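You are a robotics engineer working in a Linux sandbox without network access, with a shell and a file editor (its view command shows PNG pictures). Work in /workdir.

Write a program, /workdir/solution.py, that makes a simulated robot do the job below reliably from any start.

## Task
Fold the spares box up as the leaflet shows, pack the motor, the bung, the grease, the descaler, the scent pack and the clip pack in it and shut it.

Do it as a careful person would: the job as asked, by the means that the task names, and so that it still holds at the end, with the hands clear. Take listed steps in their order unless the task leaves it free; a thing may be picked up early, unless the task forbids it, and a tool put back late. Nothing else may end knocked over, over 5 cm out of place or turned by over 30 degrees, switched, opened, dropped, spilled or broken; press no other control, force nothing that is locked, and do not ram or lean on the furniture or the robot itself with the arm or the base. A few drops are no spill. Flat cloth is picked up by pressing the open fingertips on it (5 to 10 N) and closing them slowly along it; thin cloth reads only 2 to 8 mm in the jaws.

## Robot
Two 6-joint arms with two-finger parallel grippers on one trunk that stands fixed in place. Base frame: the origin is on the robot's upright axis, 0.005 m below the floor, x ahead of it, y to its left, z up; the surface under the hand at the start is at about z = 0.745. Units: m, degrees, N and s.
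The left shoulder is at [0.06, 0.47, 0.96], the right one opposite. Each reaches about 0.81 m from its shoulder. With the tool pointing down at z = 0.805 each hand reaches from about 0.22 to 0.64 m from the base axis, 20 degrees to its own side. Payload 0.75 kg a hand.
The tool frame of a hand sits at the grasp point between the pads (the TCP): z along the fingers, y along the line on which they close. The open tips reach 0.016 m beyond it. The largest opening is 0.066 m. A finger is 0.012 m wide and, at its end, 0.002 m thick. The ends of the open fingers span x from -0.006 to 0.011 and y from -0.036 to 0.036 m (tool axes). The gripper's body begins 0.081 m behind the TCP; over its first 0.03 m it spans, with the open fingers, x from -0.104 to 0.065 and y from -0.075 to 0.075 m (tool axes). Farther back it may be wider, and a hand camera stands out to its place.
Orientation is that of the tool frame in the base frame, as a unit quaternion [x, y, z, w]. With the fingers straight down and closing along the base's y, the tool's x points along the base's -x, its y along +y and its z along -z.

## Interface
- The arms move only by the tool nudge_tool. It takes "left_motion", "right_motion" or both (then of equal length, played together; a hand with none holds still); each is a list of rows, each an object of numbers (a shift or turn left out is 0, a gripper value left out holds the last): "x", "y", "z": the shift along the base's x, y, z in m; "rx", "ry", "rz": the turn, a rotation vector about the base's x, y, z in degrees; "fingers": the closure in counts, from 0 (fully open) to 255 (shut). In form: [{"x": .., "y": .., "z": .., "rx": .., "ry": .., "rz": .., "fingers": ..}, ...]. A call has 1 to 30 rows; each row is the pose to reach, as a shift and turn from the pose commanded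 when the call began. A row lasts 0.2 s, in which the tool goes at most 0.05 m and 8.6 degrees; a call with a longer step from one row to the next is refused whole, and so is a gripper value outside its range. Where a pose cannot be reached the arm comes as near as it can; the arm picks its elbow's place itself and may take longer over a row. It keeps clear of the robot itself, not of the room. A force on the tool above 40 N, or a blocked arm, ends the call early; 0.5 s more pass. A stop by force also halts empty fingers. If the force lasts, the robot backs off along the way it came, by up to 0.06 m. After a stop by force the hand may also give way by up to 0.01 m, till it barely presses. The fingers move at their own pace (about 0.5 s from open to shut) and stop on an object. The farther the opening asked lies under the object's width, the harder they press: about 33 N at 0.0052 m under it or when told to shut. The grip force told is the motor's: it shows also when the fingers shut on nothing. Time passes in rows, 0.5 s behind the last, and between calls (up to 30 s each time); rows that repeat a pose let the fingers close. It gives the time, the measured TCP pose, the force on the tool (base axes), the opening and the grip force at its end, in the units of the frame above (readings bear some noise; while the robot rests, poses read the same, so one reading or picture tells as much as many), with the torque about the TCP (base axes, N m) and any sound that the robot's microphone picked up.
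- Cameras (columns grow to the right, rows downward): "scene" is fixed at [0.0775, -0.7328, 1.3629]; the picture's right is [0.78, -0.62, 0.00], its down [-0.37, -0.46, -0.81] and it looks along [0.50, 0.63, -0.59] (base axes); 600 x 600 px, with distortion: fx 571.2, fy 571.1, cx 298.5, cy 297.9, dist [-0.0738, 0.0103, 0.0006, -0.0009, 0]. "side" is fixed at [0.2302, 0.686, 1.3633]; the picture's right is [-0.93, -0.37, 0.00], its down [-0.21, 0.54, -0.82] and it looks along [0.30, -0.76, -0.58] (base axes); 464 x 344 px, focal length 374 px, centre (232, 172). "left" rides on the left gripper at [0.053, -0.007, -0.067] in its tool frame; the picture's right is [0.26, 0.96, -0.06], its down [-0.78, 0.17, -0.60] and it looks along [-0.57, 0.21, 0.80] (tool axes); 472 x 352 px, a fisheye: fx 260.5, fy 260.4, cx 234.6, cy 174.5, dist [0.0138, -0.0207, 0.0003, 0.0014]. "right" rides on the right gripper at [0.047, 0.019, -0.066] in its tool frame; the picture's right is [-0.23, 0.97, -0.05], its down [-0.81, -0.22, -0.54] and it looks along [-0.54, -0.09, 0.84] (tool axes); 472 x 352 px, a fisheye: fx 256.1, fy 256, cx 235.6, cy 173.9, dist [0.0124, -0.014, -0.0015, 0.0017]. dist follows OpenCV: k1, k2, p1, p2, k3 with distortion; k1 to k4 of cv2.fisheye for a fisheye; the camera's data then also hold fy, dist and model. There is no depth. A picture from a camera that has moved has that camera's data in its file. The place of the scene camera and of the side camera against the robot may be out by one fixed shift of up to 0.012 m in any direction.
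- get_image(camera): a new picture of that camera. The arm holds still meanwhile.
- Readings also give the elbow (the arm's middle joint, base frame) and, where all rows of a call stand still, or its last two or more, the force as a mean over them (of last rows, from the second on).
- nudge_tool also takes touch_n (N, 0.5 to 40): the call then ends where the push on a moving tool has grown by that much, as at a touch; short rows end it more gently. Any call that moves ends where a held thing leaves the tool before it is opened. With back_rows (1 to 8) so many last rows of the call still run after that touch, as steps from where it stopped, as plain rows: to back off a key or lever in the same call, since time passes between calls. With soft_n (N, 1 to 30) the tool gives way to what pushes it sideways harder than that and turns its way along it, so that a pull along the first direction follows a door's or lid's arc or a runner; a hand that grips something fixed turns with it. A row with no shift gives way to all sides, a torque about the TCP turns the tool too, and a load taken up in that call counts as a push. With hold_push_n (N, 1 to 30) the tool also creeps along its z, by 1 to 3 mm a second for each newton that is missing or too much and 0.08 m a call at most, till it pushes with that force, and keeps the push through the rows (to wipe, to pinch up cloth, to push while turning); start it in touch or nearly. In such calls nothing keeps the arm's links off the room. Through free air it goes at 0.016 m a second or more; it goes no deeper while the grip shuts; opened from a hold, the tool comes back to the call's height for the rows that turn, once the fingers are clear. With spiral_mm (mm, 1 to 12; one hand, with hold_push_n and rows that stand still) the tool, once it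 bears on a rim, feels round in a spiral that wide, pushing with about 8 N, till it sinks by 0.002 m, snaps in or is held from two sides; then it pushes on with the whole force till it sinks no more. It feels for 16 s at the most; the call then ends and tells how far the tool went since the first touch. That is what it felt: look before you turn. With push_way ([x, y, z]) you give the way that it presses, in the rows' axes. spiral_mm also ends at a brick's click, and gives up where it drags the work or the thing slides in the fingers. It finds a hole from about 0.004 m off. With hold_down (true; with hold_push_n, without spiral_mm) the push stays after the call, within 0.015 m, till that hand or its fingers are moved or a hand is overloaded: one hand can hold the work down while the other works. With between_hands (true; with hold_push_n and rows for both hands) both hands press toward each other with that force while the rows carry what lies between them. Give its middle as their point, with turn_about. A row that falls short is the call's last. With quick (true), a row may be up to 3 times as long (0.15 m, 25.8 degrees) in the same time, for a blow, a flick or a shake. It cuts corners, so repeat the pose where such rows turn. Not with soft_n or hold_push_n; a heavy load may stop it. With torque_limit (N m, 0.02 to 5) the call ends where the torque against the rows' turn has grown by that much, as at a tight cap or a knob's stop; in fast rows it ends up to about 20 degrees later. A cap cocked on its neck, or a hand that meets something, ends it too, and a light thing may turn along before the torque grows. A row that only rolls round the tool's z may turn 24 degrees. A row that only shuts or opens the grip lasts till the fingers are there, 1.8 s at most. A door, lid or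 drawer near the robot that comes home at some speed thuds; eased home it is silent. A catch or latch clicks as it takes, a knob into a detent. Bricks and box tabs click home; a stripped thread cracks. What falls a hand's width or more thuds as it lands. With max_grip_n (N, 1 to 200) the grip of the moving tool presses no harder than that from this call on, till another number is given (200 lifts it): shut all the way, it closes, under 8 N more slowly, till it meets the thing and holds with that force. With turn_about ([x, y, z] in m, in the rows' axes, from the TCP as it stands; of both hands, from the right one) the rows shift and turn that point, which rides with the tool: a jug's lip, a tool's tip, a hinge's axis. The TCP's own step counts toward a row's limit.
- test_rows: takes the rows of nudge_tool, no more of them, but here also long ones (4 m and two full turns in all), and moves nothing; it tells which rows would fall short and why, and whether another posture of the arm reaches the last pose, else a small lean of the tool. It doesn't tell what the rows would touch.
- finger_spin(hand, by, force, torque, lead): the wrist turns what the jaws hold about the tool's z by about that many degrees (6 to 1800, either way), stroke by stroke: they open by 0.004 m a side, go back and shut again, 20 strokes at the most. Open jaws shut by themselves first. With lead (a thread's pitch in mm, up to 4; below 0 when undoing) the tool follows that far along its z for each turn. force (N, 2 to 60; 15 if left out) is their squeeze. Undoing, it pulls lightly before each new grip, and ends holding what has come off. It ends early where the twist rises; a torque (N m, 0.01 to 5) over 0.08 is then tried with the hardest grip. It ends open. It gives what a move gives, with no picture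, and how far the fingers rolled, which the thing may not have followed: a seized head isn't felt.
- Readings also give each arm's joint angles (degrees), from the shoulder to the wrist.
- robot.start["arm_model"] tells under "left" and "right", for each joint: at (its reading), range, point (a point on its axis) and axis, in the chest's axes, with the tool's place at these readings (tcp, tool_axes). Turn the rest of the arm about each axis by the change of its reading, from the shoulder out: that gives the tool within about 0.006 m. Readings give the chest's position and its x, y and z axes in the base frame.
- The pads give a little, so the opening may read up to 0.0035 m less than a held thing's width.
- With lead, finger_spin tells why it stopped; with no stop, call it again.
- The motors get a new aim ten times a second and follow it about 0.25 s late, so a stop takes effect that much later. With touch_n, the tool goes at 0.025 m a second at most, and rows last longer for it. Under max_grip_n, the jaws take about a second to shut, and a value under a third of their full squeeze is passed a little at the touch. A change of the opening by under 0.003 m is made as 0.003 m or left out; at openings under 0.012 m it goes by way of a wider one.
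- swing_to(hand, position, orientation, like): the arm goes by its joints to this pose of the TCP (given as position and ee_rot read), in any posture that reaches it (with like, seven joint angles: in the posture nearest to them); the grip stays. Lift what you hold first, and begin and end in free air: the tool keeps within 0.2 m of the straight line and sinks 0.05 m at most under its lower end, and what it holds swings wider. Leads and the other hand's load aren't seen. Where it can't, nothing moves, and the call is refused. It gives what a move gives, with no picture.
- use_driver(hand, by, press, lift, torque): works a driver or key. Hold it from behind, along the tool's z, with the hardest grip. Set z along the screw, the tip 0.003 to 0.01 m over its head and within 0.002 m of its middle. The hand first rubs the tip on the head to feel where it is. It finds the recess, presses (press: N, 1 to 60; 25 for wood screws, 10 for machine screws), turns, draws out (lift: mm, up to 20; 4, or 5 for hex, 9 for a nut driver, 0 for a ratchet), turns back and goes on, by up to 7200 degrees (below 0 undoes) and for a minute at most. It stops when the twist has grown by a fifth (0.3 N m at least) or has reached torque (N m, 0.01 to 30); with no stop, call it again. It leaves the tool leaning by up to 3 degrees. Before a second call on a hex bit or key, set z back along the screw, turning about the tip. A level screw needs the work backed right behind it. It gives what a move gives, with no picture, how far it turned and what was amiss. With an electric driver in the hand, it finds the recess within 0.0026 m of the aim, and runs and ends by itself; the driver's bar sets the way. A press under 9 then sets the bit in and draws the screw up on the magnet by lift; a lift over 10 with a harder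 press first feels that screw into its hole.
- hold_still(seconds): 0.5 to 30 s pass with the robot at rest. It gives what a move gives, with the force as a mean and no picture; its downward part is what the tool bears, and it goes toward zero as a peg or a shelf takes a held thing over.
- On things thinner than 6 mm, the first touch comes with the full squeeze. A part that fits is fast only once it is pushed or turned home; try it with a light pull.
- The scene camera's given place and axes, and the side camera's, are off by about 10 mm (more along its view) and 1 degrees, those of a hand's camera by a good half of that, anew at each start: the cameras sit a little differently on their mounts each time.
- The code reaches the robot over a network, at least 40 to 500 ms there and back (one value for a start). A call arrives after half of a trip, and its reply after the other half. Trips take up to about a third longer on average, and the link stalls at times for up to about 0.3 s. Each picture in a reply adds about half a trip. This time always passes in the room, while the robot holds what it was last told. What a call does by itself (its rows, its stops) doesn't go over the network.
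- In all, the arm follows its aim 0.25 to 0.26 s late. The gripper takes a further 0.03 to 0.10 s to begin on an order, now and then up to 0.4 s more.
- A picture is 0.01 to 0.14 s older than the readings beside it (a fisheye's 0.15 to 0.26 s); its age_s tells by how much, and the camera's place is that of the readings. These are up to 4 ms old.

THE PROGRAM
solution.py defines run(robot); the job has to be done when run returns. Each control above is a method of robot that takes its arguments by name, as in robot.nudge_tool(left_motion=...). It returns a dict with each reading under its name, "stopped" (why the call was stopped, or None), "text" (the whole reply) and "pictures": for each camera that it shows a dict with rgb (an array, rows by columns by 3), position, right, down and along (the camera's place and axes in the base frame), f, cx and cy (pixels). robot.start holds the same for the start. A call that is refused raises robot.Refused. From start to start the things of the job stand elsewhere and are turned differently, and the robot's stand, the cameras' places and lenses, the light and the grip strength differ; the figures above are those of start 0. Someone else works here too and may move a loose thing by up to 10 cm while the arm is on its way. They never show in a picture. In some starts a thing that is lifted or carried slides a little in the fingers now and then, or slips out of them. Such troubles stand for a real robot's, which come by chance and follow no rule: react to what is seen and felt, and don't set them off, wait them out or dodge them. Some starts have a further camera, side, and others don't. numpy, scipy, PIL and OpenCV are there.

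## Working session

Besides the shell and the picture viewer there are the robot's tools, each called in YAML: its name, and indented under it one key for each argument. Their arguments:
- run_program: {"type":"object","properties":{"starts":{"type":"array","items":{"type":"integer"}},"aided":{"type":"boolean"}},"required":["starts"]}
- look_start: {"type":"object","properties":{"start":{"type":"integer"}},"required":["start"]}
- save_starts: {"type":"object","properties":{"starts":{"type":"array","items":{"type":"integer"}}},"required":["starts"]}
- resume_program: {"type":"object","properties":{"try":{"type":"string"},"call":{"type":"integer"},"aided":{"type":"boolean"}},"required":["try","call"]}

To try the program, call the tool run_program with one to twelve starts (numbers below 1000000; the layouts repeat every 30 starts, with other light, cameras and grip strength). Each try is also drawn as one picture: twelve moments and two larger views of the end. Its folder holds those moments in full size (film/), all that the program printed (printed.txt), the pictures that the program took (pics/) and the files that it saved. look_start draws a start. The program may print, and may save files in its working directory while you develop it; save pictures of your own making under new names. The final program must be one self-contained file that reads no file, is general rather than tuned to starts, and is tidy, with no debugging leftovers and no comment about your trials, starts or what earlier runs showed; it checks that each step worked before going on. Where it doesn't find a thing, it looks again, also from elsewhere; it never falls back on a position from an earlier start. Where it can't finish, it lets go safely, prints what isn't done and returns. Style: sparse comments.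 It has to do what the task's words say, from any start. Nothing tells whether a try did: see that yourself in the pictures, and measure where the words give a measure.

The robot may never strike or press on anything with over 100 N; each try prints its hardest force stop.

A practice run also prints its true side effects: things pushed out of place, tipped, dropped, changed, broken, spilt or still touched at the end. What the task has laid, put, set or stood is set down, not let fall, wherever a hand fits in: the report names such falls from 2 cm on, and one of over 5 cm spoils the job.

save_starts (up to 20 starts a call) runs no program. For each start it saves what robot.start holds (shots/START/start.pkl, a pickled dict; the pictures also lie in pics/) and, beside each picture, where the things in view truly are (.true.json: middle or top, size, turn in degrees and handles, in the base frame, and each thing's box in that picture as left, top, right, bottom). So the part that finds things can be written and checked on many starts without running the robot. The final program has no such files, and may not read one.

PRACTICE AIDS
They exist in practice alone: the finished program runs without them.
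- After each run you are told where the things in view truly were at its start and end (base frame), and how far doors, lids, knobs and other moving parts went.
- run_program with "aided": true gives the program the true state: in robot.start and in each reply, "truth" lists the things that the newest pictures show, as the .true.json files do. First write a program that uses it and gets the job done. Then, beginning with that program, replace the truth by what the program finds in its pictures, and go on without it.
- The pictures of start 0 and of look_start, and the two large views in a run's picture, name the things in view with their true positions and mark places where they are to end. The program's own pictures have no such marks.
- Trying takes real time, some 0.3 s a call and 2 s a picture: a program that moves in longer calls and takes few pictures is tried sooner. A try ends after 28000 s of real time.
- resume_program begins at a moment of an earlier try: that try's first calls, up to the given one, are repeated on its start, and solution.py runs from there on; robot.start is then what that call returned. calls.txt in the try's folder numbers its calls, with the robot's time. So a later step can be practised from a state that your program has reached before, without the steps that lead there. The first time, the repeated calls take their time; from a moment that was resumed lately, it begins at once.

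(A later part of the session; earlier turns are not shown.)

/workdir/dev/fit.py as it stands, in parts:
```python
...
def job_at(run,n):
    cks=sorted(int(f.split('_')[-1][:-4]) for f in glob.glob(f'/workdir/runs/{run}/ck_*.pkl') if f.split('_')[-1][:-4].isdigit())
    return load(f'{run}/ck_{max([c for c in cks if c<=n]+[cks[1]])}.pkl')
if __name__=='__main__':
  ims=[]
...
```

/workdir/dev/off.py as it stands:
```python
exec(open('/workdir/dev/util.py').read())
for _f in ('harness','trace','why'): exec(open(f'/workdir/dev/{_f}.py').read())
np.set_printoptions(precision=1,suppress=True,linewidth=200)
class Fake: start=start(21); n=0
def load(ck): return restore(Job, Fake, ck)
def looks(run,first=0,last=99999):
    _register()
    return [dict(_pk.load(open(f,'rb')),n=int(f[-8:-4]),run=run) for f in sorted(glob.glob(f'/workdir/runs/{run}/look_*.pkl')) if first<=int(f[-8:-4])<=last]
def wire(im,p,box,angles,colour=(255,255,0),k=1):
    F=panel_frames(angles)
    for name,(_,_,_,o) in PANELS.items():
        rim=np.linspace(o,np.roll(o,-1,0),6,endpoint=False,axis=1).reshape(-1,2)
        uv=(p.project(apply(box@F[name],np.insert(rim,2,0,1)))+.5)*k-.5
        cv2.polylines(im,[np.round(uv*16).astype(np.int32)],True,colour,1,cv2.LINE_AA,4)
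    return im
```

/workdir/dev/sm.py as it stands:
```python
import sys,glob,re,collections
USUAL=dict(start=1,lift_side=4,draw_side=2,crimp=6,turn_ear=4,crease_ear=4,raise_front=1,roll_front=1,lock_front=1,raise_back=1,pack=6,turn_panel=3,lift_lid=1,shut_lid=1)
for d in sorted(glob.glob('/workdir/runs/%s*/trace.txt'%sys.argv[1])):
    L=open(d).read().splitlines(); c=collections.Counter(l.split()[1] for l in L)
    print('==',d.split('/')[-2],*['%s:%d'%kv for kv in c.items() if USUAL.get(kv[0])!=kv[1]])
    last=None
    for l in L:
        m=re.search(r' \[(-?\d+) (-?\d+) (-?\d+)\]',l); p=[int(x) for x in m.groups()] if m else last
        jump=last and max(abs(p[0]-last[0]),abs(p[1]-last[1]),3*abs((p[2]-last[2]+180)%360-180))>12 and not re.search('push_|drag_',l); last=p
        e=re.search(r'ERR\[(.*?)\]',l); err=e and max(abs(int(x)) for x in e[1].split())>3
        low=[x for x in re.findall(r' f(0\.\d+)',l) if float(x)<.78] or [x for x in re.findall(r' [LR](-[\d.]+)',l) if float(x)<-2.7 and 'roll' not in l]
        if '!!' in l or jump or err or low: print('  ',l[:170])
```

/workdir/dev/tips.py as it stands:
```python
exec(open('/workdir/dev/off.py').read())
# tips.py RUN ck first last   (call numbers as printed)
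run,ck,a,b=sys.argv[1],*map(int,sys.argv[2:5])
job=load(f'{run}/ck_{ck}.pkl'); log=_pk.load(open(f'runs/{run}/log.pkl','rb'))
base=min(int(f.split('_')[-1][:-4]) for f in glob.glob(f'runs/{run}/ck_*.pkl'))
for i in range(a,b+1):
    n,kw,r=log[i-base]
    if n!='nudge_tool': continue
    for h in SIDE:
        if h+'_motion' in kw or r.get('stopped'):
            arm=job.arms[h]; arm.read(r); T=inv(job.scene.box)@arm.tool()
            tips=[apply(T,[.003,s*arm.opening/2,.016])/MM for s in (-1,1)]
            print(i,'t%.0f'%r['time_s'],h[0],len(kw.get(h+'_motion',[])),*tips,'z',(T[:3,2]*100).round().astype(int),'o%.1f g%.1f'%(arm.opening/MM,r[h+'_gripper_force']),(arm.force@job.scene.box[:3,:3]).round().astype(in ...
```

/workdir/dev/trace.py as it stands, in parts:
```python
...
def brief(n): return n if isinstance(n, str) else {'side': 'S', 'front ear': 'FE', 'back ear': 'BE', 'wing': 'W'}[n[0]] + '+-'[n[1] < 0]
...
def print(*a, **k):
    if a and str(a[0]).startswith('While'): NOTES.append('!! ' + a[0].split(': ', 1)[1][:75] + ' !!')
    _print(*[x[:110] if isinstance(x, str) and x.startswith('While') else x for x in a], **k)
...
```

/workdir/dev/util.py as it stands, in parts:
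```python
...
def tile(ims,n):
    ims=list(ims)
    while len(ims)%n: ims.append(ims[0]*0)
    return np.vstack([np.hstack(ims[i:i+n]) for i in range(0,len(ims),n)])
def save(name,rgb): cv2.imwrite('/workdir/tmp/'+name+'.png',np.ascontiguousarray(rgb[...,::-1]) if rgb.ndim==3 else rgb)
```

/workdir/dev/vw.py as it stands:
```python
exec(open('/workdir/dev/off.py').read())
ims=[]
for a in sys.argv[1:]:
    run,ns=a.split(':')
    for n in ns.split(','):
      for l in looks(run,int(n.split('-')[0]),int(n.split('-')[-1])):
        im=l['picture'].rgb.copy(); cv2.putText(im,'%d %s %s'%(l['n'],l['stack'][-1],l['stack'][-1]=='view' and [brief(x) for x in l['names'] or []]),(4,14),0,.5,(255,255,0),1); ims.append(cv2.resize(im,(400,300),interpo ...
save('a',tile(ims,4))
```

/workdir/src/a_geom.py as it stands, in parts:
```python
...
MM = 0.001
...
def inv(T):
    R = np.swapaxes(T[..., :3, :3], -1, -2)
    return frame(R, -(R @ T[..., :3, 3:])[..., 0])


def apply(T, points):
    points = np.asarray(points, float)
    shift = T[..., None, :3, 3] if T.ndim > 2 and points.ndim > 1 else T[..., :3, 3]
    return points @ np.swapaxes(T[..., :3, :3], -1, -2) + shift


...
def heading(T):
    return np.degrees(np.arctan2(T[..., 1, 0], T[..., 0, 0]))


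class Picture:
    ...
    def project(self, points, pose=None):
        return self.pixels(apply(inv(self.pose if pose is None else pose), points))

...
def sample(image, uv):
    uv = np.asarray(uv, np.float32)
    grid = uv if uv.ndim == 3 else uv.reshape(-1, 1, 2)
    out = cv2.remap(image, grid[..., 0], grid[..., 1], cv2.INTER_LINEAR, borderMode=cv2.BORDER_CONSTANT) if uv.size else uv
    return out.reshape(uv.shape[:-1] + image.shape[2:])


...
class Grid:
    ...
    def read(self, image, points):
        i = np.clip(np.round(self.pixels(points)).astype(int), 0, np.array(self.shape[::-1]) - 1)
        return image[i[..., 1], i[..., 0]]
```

```bash
cd /workdir && python3 dev/sm.py 083 | cut -c1-230; tail -22 runs/083_start103/trace.txt | cut -c1-200
```

```text
== 083_start100 set_aside:1 push_blank:1 pack:8 recover:1
   #455 pack grease R-1.1 !! stopped in row 4 (right hand): the held thing left the tool; the commanded  !! [400 11 2]
   #545 turn_panel W+ 125 L-0.9 f0.77 [397 8 1] lid=-3 W+=55
== 083_start101 set_aside:4 recover:1 push_blank:3
   #99 set_aside motor R-0.0 !! stopped in row 4 (right hand): the held thing left the tool; the commanded  !! [446 71 -29]
   #414 roll_front  L-1.3 R-0.2 [396 16 2] front=90 rim=80 inner=109 S+=89
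   #599 turn_panel W+ 125 L-0.9 f0.75 f0.76 f0.87 [398 19 1] BE-=94 BE+=91 W+=59
== 083_start102 set_aside:4 recover:1 push_blank:7 roll_front:2
   #94 set_aside descaler R-0.0 !! the descaler is not where it was !! [379 39 50]
   #99 recover  f0.75 f0.81 [380 39 50]
== 083_start103 set_aside:1 push_blank:2 crimp:7 recover:3
   #346 roll_front  L-1.0 R-0.2 [397 14 2] front=89 rim=80 inner=97 FE-=89 S+=89
   #601 shut_lid  L-0.3 f0.00 f0.34 f0.38 f0.33 !! the box was not made out !! [405 8 1] back=88 lid=90 flap=89
   #629 recover  f0.69 f0.78 f0.62 f0.56 !! the box was not made out !! [405 8 1]
   #637 recover  f0.69 f0.79 f0.61 f0.61 !! the box was not made out !! [405 8 1]
   #645 recover  f0.70 f0.78 f0.60 f0.62 !! the box was not made out !! [405 8 1]
== 083_start104 set_aside:1 push_blank:1 lift_side:5
   #347 roll_front  L-1.7 R-0.2 [397 11 2] front=89 rim=80 inner=99 FE-=89 S+=90 FE+=89
== 083_start97 set_aside:2 push_blank:3
== 083_start98 set_aside:2 push_blank:2
   #350 roll_front  L-0.9 R-0.1 [396 17 3] front=88 rim=80 inner=103 S+=89
== 083_start99 set_aside:2 push_blank:5 pack:7
   #612 turn_panel W- 125 L-3.4 f0.84 [395 19 4] W-=55
#312 turn_ear BE- L-0.1 [403 -1 -5] BE-=53
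#317 crease_ear BE- 164 L-0.2 [404 -1 -5] FE-=85 BE-=92
#327 raise_front  L-0.4 [406 0 -4] front=41 S-=89
#346 roll_front  L-1.0 R-0.2 [397 14 2] front=89 rim=80 inner=97 FE-=89 S+=89
#377 raise_back  R-0.0 [401 11 2] back=33
#403 pack motor L-0.0 [401 11 2]
#425 pack bung R-0.5 [401 11 2]
#443 pack grease L-0.3 [401 11 2]
#463 pack descaler L-0.3 [401 11 2]
#483 pack scent pack R-1.5 [401 11 2]
#503 pack clip pack R-2.1 [401 11 2]
#521 turn_panel W+ 125 L-0.9 f0.82 [398 12 2] W+=61
#533 turn_panel W- 125 L-2.6 f0.83 [399 13 2] back=28 W-=48
#543 turn_panel flap 135 L-0.2 [400 13 2] inner=100 back=16 flap=69
#554 crimp W+ 165 L-0.2 [399 12 2] back=-1 W+=92
#565 crimp W- 165 L-0.0 [403 10 1] W-=86
#577 crimp W- 172 L-0.0 [406 8 1] W-=97
#588 lift_lid  L-1.3 [405 8 1] back=12 lid=-3
#601 shut_lid  L-0.3 f0.00 f0.34 f0.38 f0.33 !! the box was not made out !! [405 8 1] back=88 lid=90 flap=89
#629 recover  f0.69 f0.78 f0.62 f0.56 !! the box was not made out !! [405 8 1]
#637 recover  f0.69 f0.79 f0.61 f0.61 !! the box was not made out !! [405 8 1]
#645 recover  f0.70 f0.78 f0.60 f0.62 !! the box was not made out !! [405 8 1]
```

```bash
cd /workdir && OMP_NUM_THREADS=1 python3 dev/tips.py 083_start103 601 602 624; OMP_NUM_THREADS=1 python3 dev/vw.py 083_start103:519-521,596-634; grep shut_lid runs/083_start104/trace.txt | cut -c1-30
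```

```text
602 t1616 l 30 [ -1.3 273.3 111.5] [ -1.7 308.   55.3] z [-16 -84 -52] o66.0 g0.0 [-7  2  3] 
603 t1617 l 3 [ -5.3 267.4  91.8] [ -5.2 302.2  35.7] z [-17 -84 -52] o66.0 g0.1 [-6  1  3] 
605 t1622 r 18 [  -4.3 -115.8   34.9] [  -4.3 -115.8   34.9] z [-17  78 -61] o0.0 g25.8 [-6 -4  3] 
606 t1623 r 4 [ -4.  -86.4  35.8] [ -4.  -86.4  35.8] z [-17  78 -61] o0.0 g25.6 [-6 -4  3] 
607 t1630 l 30 [ -4.2 115.6 233. ] [ -3.9 135.  169.9] z [-17 -94 -29] o66.0 g0.1 [-6  4  2] 
608 t1636 l 28 [ -3.7  85.6 103.3] [ -3.7 116.2  44.9] z [-17 -87 -46] o66.0 g0.0 [1 0 2] 
609 t1639 l 13 [-4.7 32.7 77.4] [-4.1 81.4 32.9] z [-17 -66 -73] o66.0 g0.2 [-5  5  5] 
610 t1640 l 3 [-5.  33.6 75. ] [-4.5 82.6 30.8] z [-17 -66 -73] o66.0 g0.1 [-3  2  5] 
611 t1644 r 12 [  -4.  -110.5  112. ] [  -4.  -110.5  112. ] z [-17  78 -60] o0.0 g25.4 [ 0 -2 -4] 
612 t1647 r 14 [ -3.5 -65.6  90.4] [ -3.5 -65.6  90.4] z [-17  78 -61] o0.0 g25.8 [-6 -8  4] 
613 t1648 r 3 [ -3.5 -63.3  91.2] [ -3.5 -63.3  91.2] z [-17  78 -60] o0.0 g25.6 [-7 -8  3] 
614 t1651 l 10 [-5.5 28.  62. ] [-5.  83.4 26.1] z [-17 -53 -83] o66.0 g0.0 [-5  9  6] 
614 t1651 r 10 [ -5.7 -69.6  57.7] [ -5.7 -69.6  57.7] z [-18  77 -61] o0.0 g25.4 [ 2 -1  1] 
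615 t1652 r 5 [ -3.2 -99.3  68.6] [ -3.2 -99.3  68.6] z [-17  78 -61] o0.0 g25.4 [ 7  3 -6] 
616 t1655 r 8 [ -0.6 -53.8  97.6] [ -0.6 -53.8  97.6] z [-17  78 -61] o0.0 g25.9 [-7 -5  2] 
617 t1657 r 10 [  4.3 -47.6  69.8] [  4.3 -47.6  69.8] z [-16  80 -58] o0.0 g26.2 [-9 -6 18] 
618 t1660 l 9 [  5.5  65.1 118.6] [  6.5 120.5  82.7] z [-17 -53 -83] o66.0 g0.0 [ 8 -6 -3] 
619 t1662 r 9 [  -0.2 -102.3  111.8] [  -0.2 -102.3  111.8] z [-17  78 -61] o0.0 g26.3 [ 8  6 -6] 
620 t1667 l 19 [-81.2 335.3 237.4] [-15.8 344.2 237.9] z [  6 -41 -91] o66.0 g0.0 [ 6 -2  1] 
621 t1671 r 17 [ -28.2 -356.8  235.9] [ -92.9 -345.8  235.8] z [  7  42 -91] o65.6 g0.1 [6 2 0] 
623 t1681 r 21 [  6.6   6.6 176.7] [ 10.9 -57.9 166.5] z [ 50  17 -85] o65.4 g0.0 [-3 -9  8] 
624 t1682 r 3 [ -1.7   6.3 156.8] [  3.9 -58.6 148.6] z [ 48  15 -87] o65.6 g0.0 [ 2  0 12] 
#585 shut_lid  L-0.3 [401 0 1]
```

View /workdir/tmp/a.png

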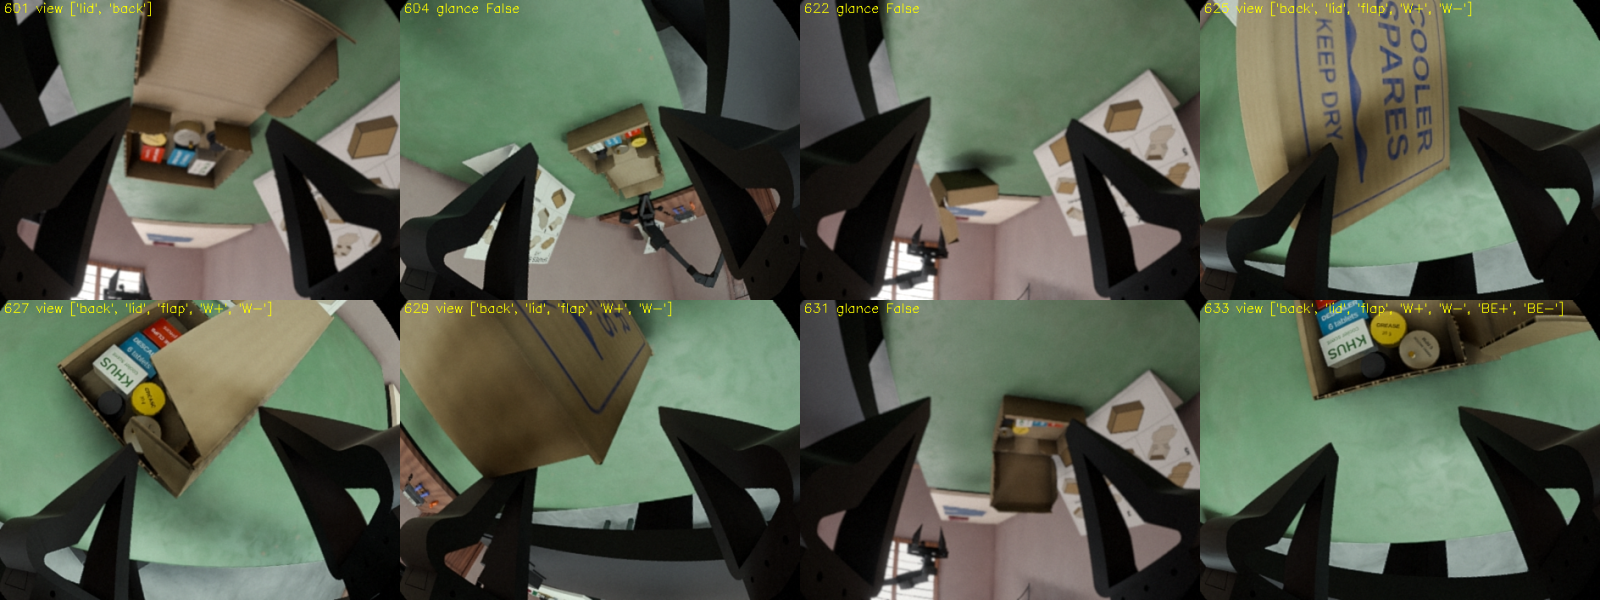

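```bash
cd /workdir && cat src/k_pack.py && cat > tmp/t.py <<'E'
exec(open('/workdir/dev/fit.py').read().split("if __name__")[0])
run='083_start103'
j=load(run+'/ck_601.pkl')
for t in j.scene.things: print(t.name,(inv(load(run+'/ck_521.pkl').scene.box)@t.pose)[:3,3]/MM,t.size/MM,heading(inv(j.scene.box)@t.pose))
print({brief(k):round(v) for k,v in j.scene.angles.items()})
ims=[]
for l in looks(run,521,601):
    if l['stack'][-1]!='view': continue
    p=l['picture']; B=job_at(run,l['n']).scene.box
    g=np.dstack(np.meshgrid(np.arange(-100,100,.5),np.arange(100,-100,-.5),[22.]))*MM
    im=np.uint8(sample(p.rgb.astype(np.float32),p.project(apply(B,g.reshape(-1,3))).reshape(400,400,2)))
    cv2.rectangle(im,(200-171,200-156),(200+171,200+137),(255,255,0),1)
    cv2.putText(im,'%d'%l['n'],(4,14),0,.5,(255,255,0),1); ims.append(im)
save('a',tile(ims,4))
E
OMP_NUM_THREADS=1 python3 tmp/t.py
```

```text
CELLS = {"motor": (0, 42), "bung": (54, 36), "grease": (-51, 36),
         "descaler": (3, -18), "scent pack": (51, -36), "clip pack": (-48, -39)}
PACKING_FLOOR = Grid((-0.078, -0.066), (0.079, 0.071), 3 * MM)
PAD = np.array([3, 0, 9]) * MM
GENTLE_GRIP = 10
WORK_ROOM = 0.075


def off_blank(box, points):
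    """How far points lie from the flat blank, seen from above."""
    points = apply(inv(box), points) * [1, 1, 0]
    return np.min([block_distance(points, *slab) for slab in SLABS.values()], 0)


class Packer(Folder):
    """Picks the loose things up and sets them down."""

    def off_work(self, points):
        """How far points lie from the blank's working places and from the hand's way in under the front ears."""
        ways = apply(self.first_place, [(-0.115, -0.225, 0), (0.115, -0.225, 0)])
        return np.min([off_blank(self.place, points), off_blank(self.first_place, points),
                       *(np.linalg.norm(points - way, axis=-1) for way in ways)], 0)

    def grips(self, arm, thing, rough):
        """Tool poses in the thing's frame with which the arm can take it, and their merits."""
        yaws = np.arange(0, 360, 15)
        if not thing.rounded:
            yaws = np.add.outer([0, 180], [0, -12, 12, -24, 24] if rough else [0]).ravel()
            yaws = np.r_[yaws, [90, 270] * bool(thing.size[0] < (0.057 if rough else 0.05))]
        R = pointing(*np.transpose([(yaw, tilt, roll) for yaw in yaws for tilt in range(0, 66, 8) for roll in (0, 180)]))
        R = np.concatenate([R @ turned(0, np.radians(lean)) for lean in [0, -8, 8] + [-16, 16, -24, 24] * rough])
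        grips = placed(R, PAD, EZ * max(thing.size[2] - 9 * MM, (17 if thing.name == "bung" else 11) * MM))
        grips = grips[posture_margin(*arm.solve(thing.pose @ grips)) > 0]
        askew = 0 if thing.rounded else np.minimum(2, 3 * abs(grips[:, 0, 1]))
        return grips, -0.5 * (1 + grips[:, 2, 2]) - 4 * abs(grips[:, 2, 1]) - askew

    def plan_carry(self, arm, thing, places, merits, packs):
        """A grip on the thing and the best of the places to set it down."""
        grips, quality = self.grips(arm, thing, rough=not packs)
        g, k = np.indices((len(grips), len(places))).reshape(2, -1)
        wide, ajar = MAX_OPENING, thing.size[1] + 3 * MM
        take, leave = thing.pose @ grips[g], np.array(places)[k] @ grips[g]
        paths = np.stack([take @ shift(-0.045 * EZ), take, leave, shift(0.06 * EZ) @ leave], 1)
        merit = np.array(merits)[k] + quality[g]
        self.scene.things.remove(thing)
        i, score = self.choose(arm, paths, merit, [wide, wide, ajar, ajar], None, ("table", "bottom"), 0, self.beside(arm))
        self.scene.things.append(thing)
        return i is not None and Stroke(arm, paths[i], wide, score, thing=thing, grip=grips[g[i]], packs=packs)

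    def free_places(self, thing):
        """A few places in the box for a thing, near its own cell or else on a low pack, and their merits."""
        scene, floor = self.scene, PACKING_FLOOR.xy.reshape(-1, 2)
        places = flat(*np.tile(floor, (2, 1)).T, HALF_CARD * MM, np.repeat([90, 0], len(floor)))
        rim = footprint(thing.size, thing.rounded)
        rim = np.vstack([*np.linspace(rim, np.roll(rim, 1, 0), 1 if thing.rounded else 5), (0, 0)])
        rim = apply(places, np.insert(rim, 2, 5 * MM, 1))
        room = scene.gaps(apply(scene.box, rim), np.zeros(1), only=[t for t in scene.things if t.packed]).min(1)
        merits = 60 * np.minimum(room - 0.012, 0) - 40 * np.linalg.norm(places[:, :2, 3] - np.multiply(CELLS[thing.name], MM), axis=1)
        merits -= places[:, 0, 0] + 100 * ((room < 4 * MM) | ((rim[..., :2] < floor[0]) | (rim[..., :2] > floor[-1])).any((1, 2)))
        options = [(t.pose @ shift(t.size[2] * EZ), -4) for t in scene.things
                   if t.packed and not t.rounded and t.pose[2, 3] + t.size[2] + thing.size[2] < scene.table + 0.048]
        while merits.max() > -50 and len(options) < 6:
            best = places[merits.argmax()]
            options.append((scene.box @ best, merits.max()))
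            merits[apart(places, best)[0] < 0.002 + 0.003 * len(options)] = -100
        return options

    def plan_packing(self, arm, thing):
        options = [(place @ flat(0, 0, 0, yaw), merit) for place, merit in self.free_places(thing)
                   for yaw in range(0, 360, 15 if thing.rounded else 180)]
        return options and self.plan_carry(arm, thing, *zip(*options), packs=True)

    def plan_staging(self, arm, thing):
        """Bring a thing to a free place in easy reach."""
        spots = np.array([(x, SIDE[arm.hand] * y, self.scene.table) for x in np.arange(0.3, 0.62, 0.015)
                          for y in np.arange(0.22, 0.62, 0.015)])
        room = np.min([self.scene.gaps(spots + EZ * 0.01, np.zeros(1), ignored=("table", thing)),
                       self.off_work(spots) - 0.02, TABLE_GRID.read(self.scene.inland, spots) + 0.02], 0)
        merits = 20 * np.minimum(room, 0.08) - 3 * abs(np.linalg.norm((spots - arm.shoulder)[:, :2], axis=1) - 0.43)
        spot = spots[np.argmax(merits - np.linalg.norm(spots - thing.pose[:3, 3], axis=1))]
        turns = np.arange(0, 360, 15)
        return self.plan_carry(arm, thing, flat(*spot, bearing(arm, spot) + turns), -abs(np.sin(np.radians(turns))), packs=False)

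    def carry(self, stroke):
        arm, thing = stroke.arm, stroke.thing
        before, take, leave, above = stroke.poses
        self.begin(stroke, exact=True)
        thing.doubted = not thing.doubted and not self.still_there(arm, thing)
        if thing.doubted:
            raise Trouble("the %s is not where it was" % thing.name)
        self.follow(arm, [take])
        self.fingers(arm, 0, max_grip_n=GENTLE_GRIP)
        if arm.opening < 0.014:
            self.follow(arm, [take, before], opening=MAX_OPENING)
            raise Trouble("the jaws missed the " + thing.name)
        self.scene.things.remove(thing)
        arm.load = thing.balls()
        arm.load[:, :3] = apply(inv(stroke.grip), arm.load[:, :3])
        self.carried = stroke
        self.follow(arm, [shift(0.03 * EZ) @ take], step=0.015)
        self.travel(arm, above if stroke.packs else shift(0.03 * EZ) @ leave, exact=True, near=stroke.route[-1])
        self.set_down(leave)
        thing.packed = stroke.packs

    def set_down(self, pose):
        arm, thing = self.carried.arm, self.carried.thing
        self.follow(arm, [shift(0.01 * EZ) @ pose, shift(0.004 * EZ) @ pose, pose], step=0.014)
        if arm.opening < 0.012:
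            raise Trouble("the %s has left the jaws" % thing.name)
        self.fingers(arm, min(MAX_OPENING, arm.opening + 7 * MM), max_grip_n=GENTLE_GRIP)
        arm.load, thing.pose, self.carried = NO_LOAD, pose @ inv(self.carried.grip), None
        self.scene.things.append(thing)
        self.follow(arm, [shift(0.06 * EZ) @ pose], step=0.015)
        self.fingers(arm, arm.asked, max_grip_n=200)

    def end_carry(self):
        """Put the carried thing back, or note where it left the jaws."""
        stroke, arm = self.carried, self.carried.arm
        self.wait(1)
        if arm.opening > 0.012:
            self.travel(arm, shift(0.03 * EZ) @ stroke.poses[1], near=stroke.route[1])
            return self.set_down(stroke.poses[1])
        stroke.thing.pose = flat(*arm.tool()[:2, 3], self.scene.table, 0)
        self.scene.things.append(stroke.thing)
        arm.load, self.carried = NO_LOAD, None
        self.fingers(arm, 0.03, max_grip_n=200)

    def examine(self, thing):
        """The arm on the thing's side, after a close look at the thing."""
        arm = self.arms["left" if thing.pose[1, 3] > 0 else "right"]
        self.let_go(arm)
        self.withdraw(self.other(arm))
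        if not self.check_thing(arm, thing):
            self.scene.things.remove(thing)
            raise Trouble("the %s is not where it was" % thing.name)
        return arm

    def set_aside(self, thing):
        self.carry(needed(self.plan_staging(self.examine(thing), thing)))
        thing.staged = True

    def pack(self, thing):
        arm = self.examine(thing)
        stroke = self.plan_packing(arm, thing)
        inside = (abs(apply(inv(self.scene.box), thing.pose[:3, 3])[:2]) < [0.075, 0.062]).all()
        if inside and (not stroke or self.tries["pack", thing] > 3):
            thing.packed = True
            return
        if not inside and (not stroke or stroke.score < -2.6 and not thing.staged):
            stroke, thing.staged = self.plan_staging(arm, thing) or stroke, True
        self.carry(needed(stroke))
motor [ 0.  42.   1.6] [45.1 45.1 21. ] 121.1556314970896
bung [54.  36.   1.6] [33.8 33.8 22. ] 16.155631497089566
grease [-54.   30.    1.6] [40.4 40.4 23. ] -28.844368502910427
descaler [  3.  -24.    1.6] [62. 40. 22.] 91.1556314970896
scent pack [ 51.  -36.    1.6] [59. 36. 26.] 91.1556314970896
clip pack [-48.  -36.    1.6] [55.1 38.2 18. ] 91.1556314970896
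{'bottom': 0, 'front': 92, 'rim': 80, 'inner': 101, 'back': 12, 'lid': -3, 'flap': 68, 'S-': 91, 'FE-': 89, 'BE-': 92, 'W-': 97, 'S+': 90, 'FE+': 89, 'BE+': 93, 'W+': 93}
```

View /workdir/tmp/a.png

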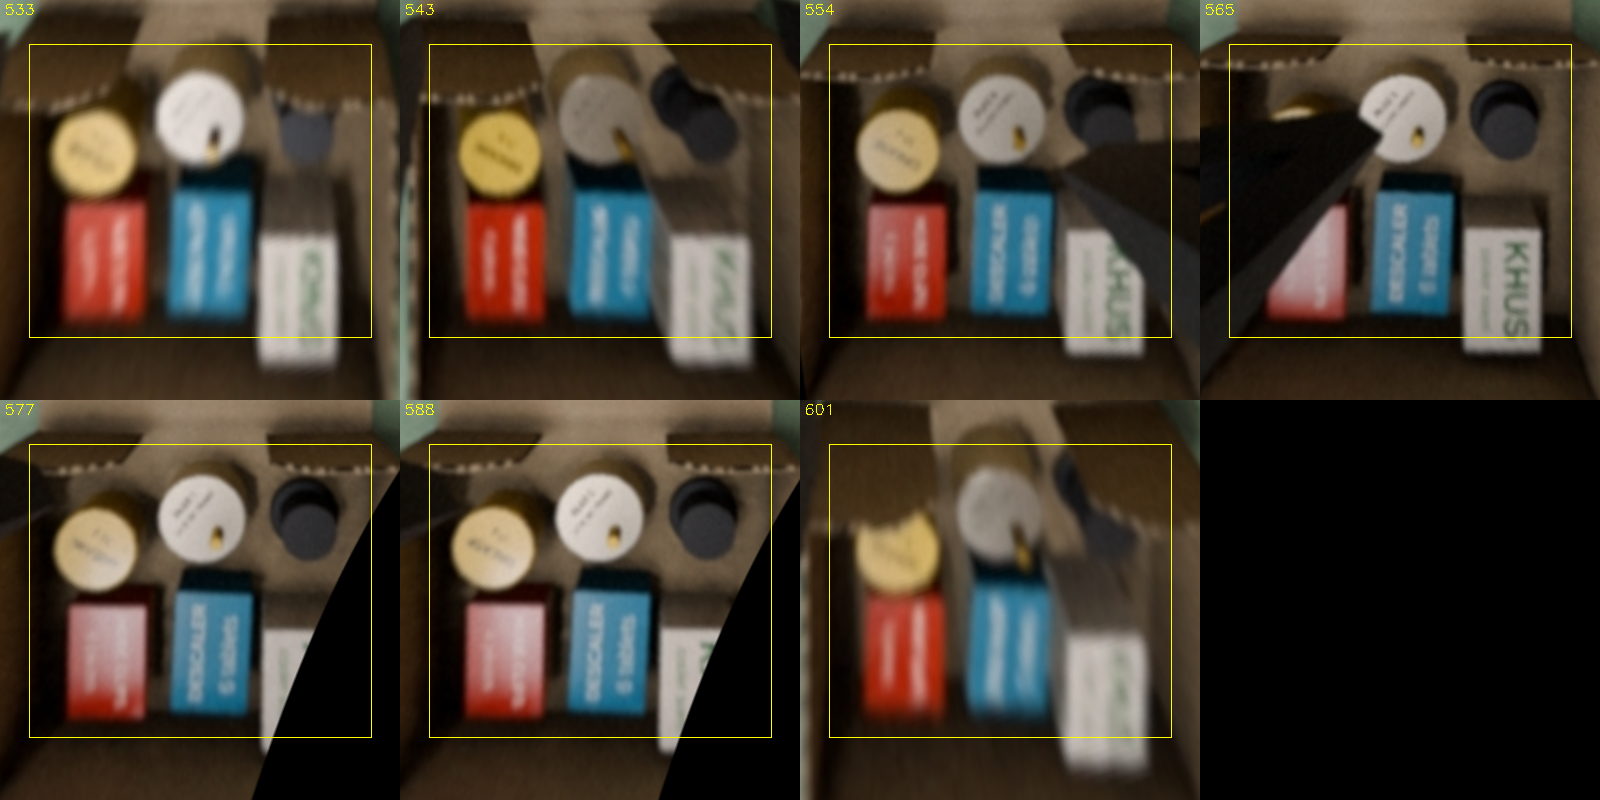

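```bash
cd /workdir && cat src/h_things.py
```

```text
# name: (usual size of the part to grip, round or not, tint against the card's, spread of that tint)
KINDS = {
    "motor": ((48, 48, 21), True, (-0.1, 0.08, 0), (0.12, 0.12, 0.3)),
    "bung": ((36, 36, 22), True, (-0.14, 0.2, -1.1), (0.1, 0.1, 0.3)),
    "grease": ((43, 43, 23), True, (0.02, -0.45, 0), (0.1, 0.22, 0.25)),
    "descaler": ((62, 40, 22), False, (-0.65, 0.28, -0.15), (0.2, 0.1, 0.3)),
    "scent pack": ((59, 36, 26), False, (-0.18, 0.14, 0.3), (0.08, 0.08, 0.17)),
    "clip pack": ((52, 36, 18), False, (0.8, -0.2, -0.5), (0.25, 0.2, 0.3)),
}
STRONGEST_TINTS = (-0.7, -0.5, -1.2), (0.85, 0.33, 0.4)
THING_LEVEL = 17 * MM


def box_mask(picture, frames):
    """The pixels that the panels cover."""
    mask = np.zeros((picture.h, picture.w), np.uint8)
    for T, (_, _, _, outline) in zip(frames, PANELS.values()):
        rim = np.linspace(outline, np.roll(outline, -1, 0), 6, endpoint=False, axis=1).reshape(-1, 2)
        cv2.fillPoly(mask, [np.round(picture.project(rim @ T[:3, :2].T + T[:3, 3])).astype(np.int32)], 1)
    return mask > 0


def footprint(size, rounded):
    corners = turned(2, np.arange(24) * np.pi / 12)[:, :2, 0] if rounded else np.array([(1, 1), (1, -1), (-1, -1), (-1, 1)])
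    return corners * size[:2] / 2


def thing_mask(picture, thing):
    corners = [np.insert(footprint(thing.size, thing.rounded), 2, z, 1) for z in (0.3 * thing.size[2], thing.size[2])]
    return hull_mask((picture.h, picture.w), picture.project(apply(thing.pose, np.vstack(corners))))


def strangeness(picture, scene):
    """Per pixel, how unlike the table and the box it is; then its tint."""
    arm, tint = picture.arm, picture.tint
    local = background(tint[::4, ::4], arm.table, picture.clear[::4, ::4], 7)
    strange = unlike(tint, cv2.resize(local, (picture.w, picture.h)))
    shaded = arm.card + np.clip(tint[..., 2:] - arm.card[2], -0.6, 0.1) * np.float32([-0.3, 0.35, 1])
    strange = np.where(grown(box_mask(picture, posed(scene.box, scene.angles)), 3), np.minimum(strange, unlike(tint, shaded)), strange)
    return np.dstack([np.minimum(strange, 1), tint - arm.card]).astype(np.float32)


def match_shape(name, strange, grid, lean):
    """The best place for a kind of thing on a map that is seen along lean, and the cells that it covers."""
    size, rounded = np.array(KINDS[name][0]) * MM, KINDS[name][1]
    half = int(0.055 / grid.cell)
    levels = np.array([size[2] * 0.7 * (name == "motor"), size[2]]) - THING_LEVEL
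    votes = strange + 0.4 * blur(strange, 0.006 / grid.cell) - 0.68

    def rated(yaw, scale):
        rim = footprint(size * scale, rounded) @ rot(EZ, -yaw)[:2, :2] + np.multiply.outer(levels, lean)[:, None]
        fine = hull_mask((6 * half + 3,) * 2, rim.reshape(-1, 2) * 3 / grid.cell + 3 * half + 1)
        shape = cv2.resize(fine.astype(np.float32), (2 * half + 1,) * 2, interpolation=cv2.INTER_AREA)
        scores = cv2.filter2D(votes, -1, shape)
        return scores.max(), yaw, scale, np.unravel_index(scores.argmax(), scores.shape), rim.reshape(-1, 2)

    yaws = [0] if rounded else max(rated(yaw, 1)[:2] for yaw in range(0, 180, 12))[1] + np.arange(-6, 7, 2)
    _, yaw, scale, at, rim = max((rated(yaw, scale) for yaw in yaws for scale in (0.94, 1, 1.06)), key=lambda r: r[0])
    return Thing(name, flat(*grid.xy[at], 0, yaw), size * [scale, scale, 1], rounded), hull_mask(grid.shape, grid.pixels(grid.xy[at] + rim))


def spot_things(names, top, grid, allowed, lean, former=()):
    """Those of the named things that a map of strangeness, tints and what was seen shows; former places settle doubts."""
    strange, radius = np.clip(top[..., 0] / 0.1 - 1, 0, 1) * top[..., 4], round(0.066 / grid.cell)
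    blobs = blur(strange, 0.014 / grid.cell) - 0.8 * blur(strange, 0.035 / grid.cell)
    crests = np.argwhere((blobs == ndimage.maximum_filter(blobs, 0.04 // grid.cell)) & (blobs > 0.18) & allowed)
    found = []
    for j, i in sorted(crests, key=lambda c: -blobs[tuple(c)])[:20]:
        patch = Grid(grid.xy[j, i] - radius * grid.cell, grid.xy[j, i] + (radius + 0.5) * grid.cell, grid.cell)
        near = np.dstack([sample(layer.copy(), grid.pixels(patch.xy)) for layer in np.moveaxis(top, 2, 0)])
        out, seen = np.linalg.norm(patch.xy - grid.xy[j, i], axis=-1), near[..., 4] > 0.9
        level = np.clip(0.55 * np.median(near[out < 0.014, 0]), 0.13, 0.4)
        own = np.where(seen, np.clip(1.5 * near[..., 0] / level - 1, 0, 1), 0.4) * np.clip(5.5 - out / 0.011, 0, 1)
        found.append([])
        for name in names:
            thing, shape = match_shape(name, own.astype(np.float32), patch, lean)
            core, ring = grown(shape, -round(0.005 / grid.cell)) & seen, grown(shape, round(0.012 / grid.cell)) & ~shape
            tint = np.clip(np.median(near[core, 1:4], 0), *STRONGEST_TINTS) if core.any() else np.full(3, 9)
            off = (tint - KINDS[name][2]) / KINDS[name][3]
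            thing.score, thing.shown = own[shape].mean() - own[ring].mean() - 0.03 * off @ off, seen[shape].mean()
            thing.stayed = any(t.name == name and np.linalg.norm((t.pose - thing.pose)[:2, 3]) < 0.02 for t in former)
            found[-1].append(thing)
    if not found:
        return []
    rows, columns = linear_sum_assignment([[max(t.score + 0.2 * t.stayed, 0.2) for t in row] for row in found], maximize=True)
    things = [found[r][c] for r, c in zip(rows, columns) if found[r][c].score > 0.2]
    return [t for t in things if not any(apart(t.pose, other.pose)[0] < 0.025 and other.score > t.score for other in things)]


class Finder(Surveyor):
    """Finds the things that are to be packed."""

    def spot(self, names, pictures, grid, lean=(0, 0), former=()):
        scene = self.scene
        points = grid.points(scene.table + THING_LEVEL)
        top, weight = mosaic(pictures, [strangeness(p, scene) for p in pictures], points)
        inland = TABLE_GRID.read(scene.inland, grid.xy + np.multiply(lean, THING_LEVEL))
        seen = (weight > 0.05) & (inland > 5 * MM)
        known = list(scene.blocks) + [thing for thing in scene.things if thing.name not in names]
        allowed = (scene.gaps(points, np.zeros(1), only=known) > 5 * MM) & (inland > 0.025)
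        things = spot_things(names, np.dstack([top, seen]), grid, allowed, lean, former)
        for thing in things:
            on_card = scene.gaps(thing.pose[None, :3, 3] + EZ * scene.box[2, 3], np.zeros(1), only=PANELS)[0] < 0
            thing.pose[2, 3] = scene.table + 2 * HALF_CARD * MM * on_card
        return things

    def find_things(self, pictures):
        """Find the things that are not yet packed, with more pictures as long as one is missing."""
        packed = [thing for thing in self.scene.things if thing.packed]
        names = [name for name in KINDS if name not in [thing.name for thing in packed]]
        for _ in range(3):
            self.scene.things = packed + self.spot(names, pictures, TABLE_GRID)
            if sum(thing.packed or thing.score > 0.35 for thing in self.scene.things) == len(KINDS):
                return
            pictures = [self.develop(p) for p in self.overview(thorough=True)]

    def check_thing(self, arm, thing):
        """Look closely at a thing and note where it is; false if it is not there or not wholly in view."""
        for _ in range(3):
            centre = thing.pose[:3, 3] + EZ * THING_LEVEL
            picture = self.develop(self.view(arm, centre, 0.2, lambda sights: -8 * sights[:, 2]))
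            way = centre - picture.pose[:3, 3]
            near = [t for t in self.scene.things if t is thing or not t.packed and apart(t.pose, thing.pose)[0] < 0.16]
            grid = Grid(centre[:2] - 0.15, centre[:2] + 0.15, 1.5 * MM)
            seen = [t for t in self.spot([t.name for t in near], [picture], grid, -way[:2] / way[2], near) if t.name == thing.name]
            if not seen:
                return False
            moved = apart(seen[0].pose, thing.pose)[0]
            thing.pose, thing.size = seen[0].pose, seen[0].size
            if moved < 0.025 and seen[0].shown > 0.8:
                return True
        return False

    def survey(self, pictures):
        if not self.find_blank(pictures) and not self.find_blank(self.overview(thorough=True)):
            raise Trouble("the flat box was not found")
        pictures = self.calibrate_arms() + self.overview()
        for arm in self.arms.values():
            self.learn_colours(arm, [p for p in pictures if p.arm is arm])
        self.map_table([self.develop(p) for p in pictures])
        self.find_things(pictures)

    def still_there(self, arm, thing):
        """Whether the open hand's camera shows the thing at its place."""
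        picture = self.develop(self.look(arm))
        seen = grown(thing_mask(picture, thing), -2) & (picture.clear > 0)
        return seen.sum() < 200 or (strangeness(picture, self.scene)[seen, 0] > 0.12).mean() > 0.5

    def search(self):
        for arm in self.arms.values():
            self.let_go(arm)
        self.find_things([self.develop(p) for p in self.overview()])
```

```bash
cd /workdir && sed -n '1,135p' src/j_strokes.py && grep -n "def crimp" -A42 src/j_strokes.py
```

```text
CREASE_MOMENT = 0.75


def lowest(R, corners):
    """For each orientation, the corner that lies lowest."""
    heights = R[..., 2, :] @ corners.T
    weights = np.exp((heights.min(-1, keepdims=True) - heights) / (0.5 * MM))
    return weights @ corners / weights.sum(-1, keepdims=True)


def placed(R, tool_points, places):
    return frame(R, places - (R @ tool_points[..., None])[..., 0])


def pairs(R, options):
    """Every orientation with every option."""
    options = np.asarray(options, float)
    return np.repeat(R, len(options), 0), np.tile(options, (len(R),) + (1,) * (options.ndim - 1))


def extent(crease, names):
    """Low and high corner of flat panels in the frame of a crease."""
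    points = np.vstack([np.insert(PANELS[name][3], 2, 0, 1) for name in names])
    points = apply(inv(CREASES[crease]), points)
    return points.min(0), points.max(0)


def moment(name):
    low, high = extent(name, [name])
    return CREASE_MOMENT * (high[2] - low[2])


def sprung_back(angle):
    return float(np.clip(0.7 * (angle - 15), 0, 0.55 * angle))


def leaning(most):
    """Tool orientations in a panel's frame with the jaws on its faces, leaning along its crease."""
    return np.array([aim([-np.cos(a), 0, np.sin(a)], [s * np.sin(a), 0, s * np.cos(a)])
                     for a in np.radians(range(-most, most + 1, 5)) for s in (-1, 1)])


def needed(*strokes):
    """The best of the strokes that could be planned."""
    if not any(strokes):
        raise Trouble("there is no room for the hand")
    return max(filter(None, strokes), key=lambda stroke: stroke.score)


class Stroke:
    """A planned path of one hand."""

    def __init__(self, arm, poses, opening, score, **more):
        self.arm, self.poses, self.opening, self.score = arm, poses, opening, score
        self.route = arm.solve(poses, arm.solve(poses[len(poses) // 2])[0])[0]
        self.balls = arm_balls(arm, self.route, opening)
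        self.__dict__.update(more)


class Folder(Tracker):
    """Holding the card down, prying panels off the table and bending them."""

    def begin(self, stroke, exact=False):
        self.travel(stroke.arm, stroke.poses[0], stroke.opening, exact, stroke.route[0])

    def approach(self, stroke, exact=False):
        """Begin a stroke on the loose box, and make sure with the other hand's camera that it is still there."""
        self.begin(stroke, exact)
        self.confirm(self.other(stroke.arm))

    def plan_hold(self, arm, spots, strokes=()):
        """Fingertips on one of the spots of the bottom, clear of the other hand's strokes."""
        spots = np.insert(np.array(spots, float), 2, HALF_CARD, 1) * MM
        R = self.reachable(arm, apply(self.scene.box, spots.mean(0)))
        R, spots = pairs(R[R[:, 2, 2] < -0.6], spots)
        down = placed(R, lowest(R, finger_edges(0, 0)[0]), apply(self.scene.box, spots))
        merit = R[:, 2, 2] - 8 * np.linalg.norm(spots - spots[0], axis=1)
        states = [{}] + [state for stroke in strokes for state in stroke.states[::-2]]
        avoid = (np.vstack([s.balls[0] for s in strokes]), strokes[0].balls[1]) if strokes else None
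        i, score = self.choose(arm, np.stack([shift(EZ * 0.015) @ down] + [down] * len(states), 1), merit, 0,
                               [{}] + states, ("table", "bottom"), 0, avoid)
        return i is not None and Stroke(arm, np.array([shift(EZ * 0.015) @ down[i], down[i]]), 0, score)

    def hold(self, stroke, force):
        self.approach(stroke)
        stroke.arm.holds = "bottom"
        self.follow(stroke.arm, stroke.poses[1:], step=0.006, rest=0)
        self.lean(stroke.arm, -EZ * force, 0.3)

    def plan_pinch(self, arm, name, panels, spots, opening, avoid=None, motion=np.eye(4)):
        """The jaws take a wall by its faces at a spot (radius, depth, place along the crease) and set it upright."""
        grips, at = pairs(leaning(75), np.array(spots) * MM)
        rest = self.scene.angles[name]
        paths = self.scene.crease(name) @ frame(turned(2, np.radians([rest, rest, 90]))) @ frame(grips, at)[:, None]
        paths[:, 0] = shift(0.045 * EZ) @ paths[:, 0]
        merit = (np.minimum(0, 10 * posture_margin(*arm.solve(motion @ paths[:, 1])) - 5)
                 - 0.5 * grips[:, 2, 2] ** 2 - 10 * np.linalg.norm(at - at[0], axis=1))
        i, score = self.choose(arm, paths, merit, [opening, opening, 3 * MM], [{}, {}, {name: 90}], panels, 0, avoid)
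        return i is not None and Stroke(arm, paths[i], opening, score, name=name)

    def pinch(self, stroke, thinnest=1 * MM, thickest=5 * MM):
        arm = stroke.arm
        self.follow(arm, stroke.poses[1:2])
        arm.holds = stroke.name
        self.fingers(arm, 0, max_grip_n=200)
        if not thinnest < arm.opening < thickest:
            raise Trouble("the jaws missed the card")

    def let_go(self, arm):
        held, arm.holds = arm.holds, None
        if held:
            self.follow(arm, [arm.tool()], rest=0)
            if held != "bottom":
                self.fingers(arm, arm.opening + 0.02)
            self.follow(arm, [shift(EZ * (0.015 if held == "bottom" else 0.045)) @ arm.tool()], rest=0)

    def back_off(self, arm):
        """Get a hand clear wherever its stroke was broken off."""
        if arm.holds or self.clearance(arm, [arm.q], arm.opening)[0] > 0.015:
            return self.let_go(arm)
        self.follow(arm, [arm.tool()], opening=min(MAX_OPENING, arm.opening + 0.025) * (arm.asked > 0))
        self.draw_back(arm)

    def withdraw(self, arm):
        self.let_go(arm)
        self.park(arm)

    def single_handed(self, planner):
        """Begin the stroke of the arm that is better placed for it, with the other arm out of the way."""
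        for arm in self.arms.values():
            self.let_go(arm)
        stroke = needed(*map(planner, self.arms.values()))
        self.park(self.other(stroke.arm))
        self.approach(stroke)
        return stroke
```

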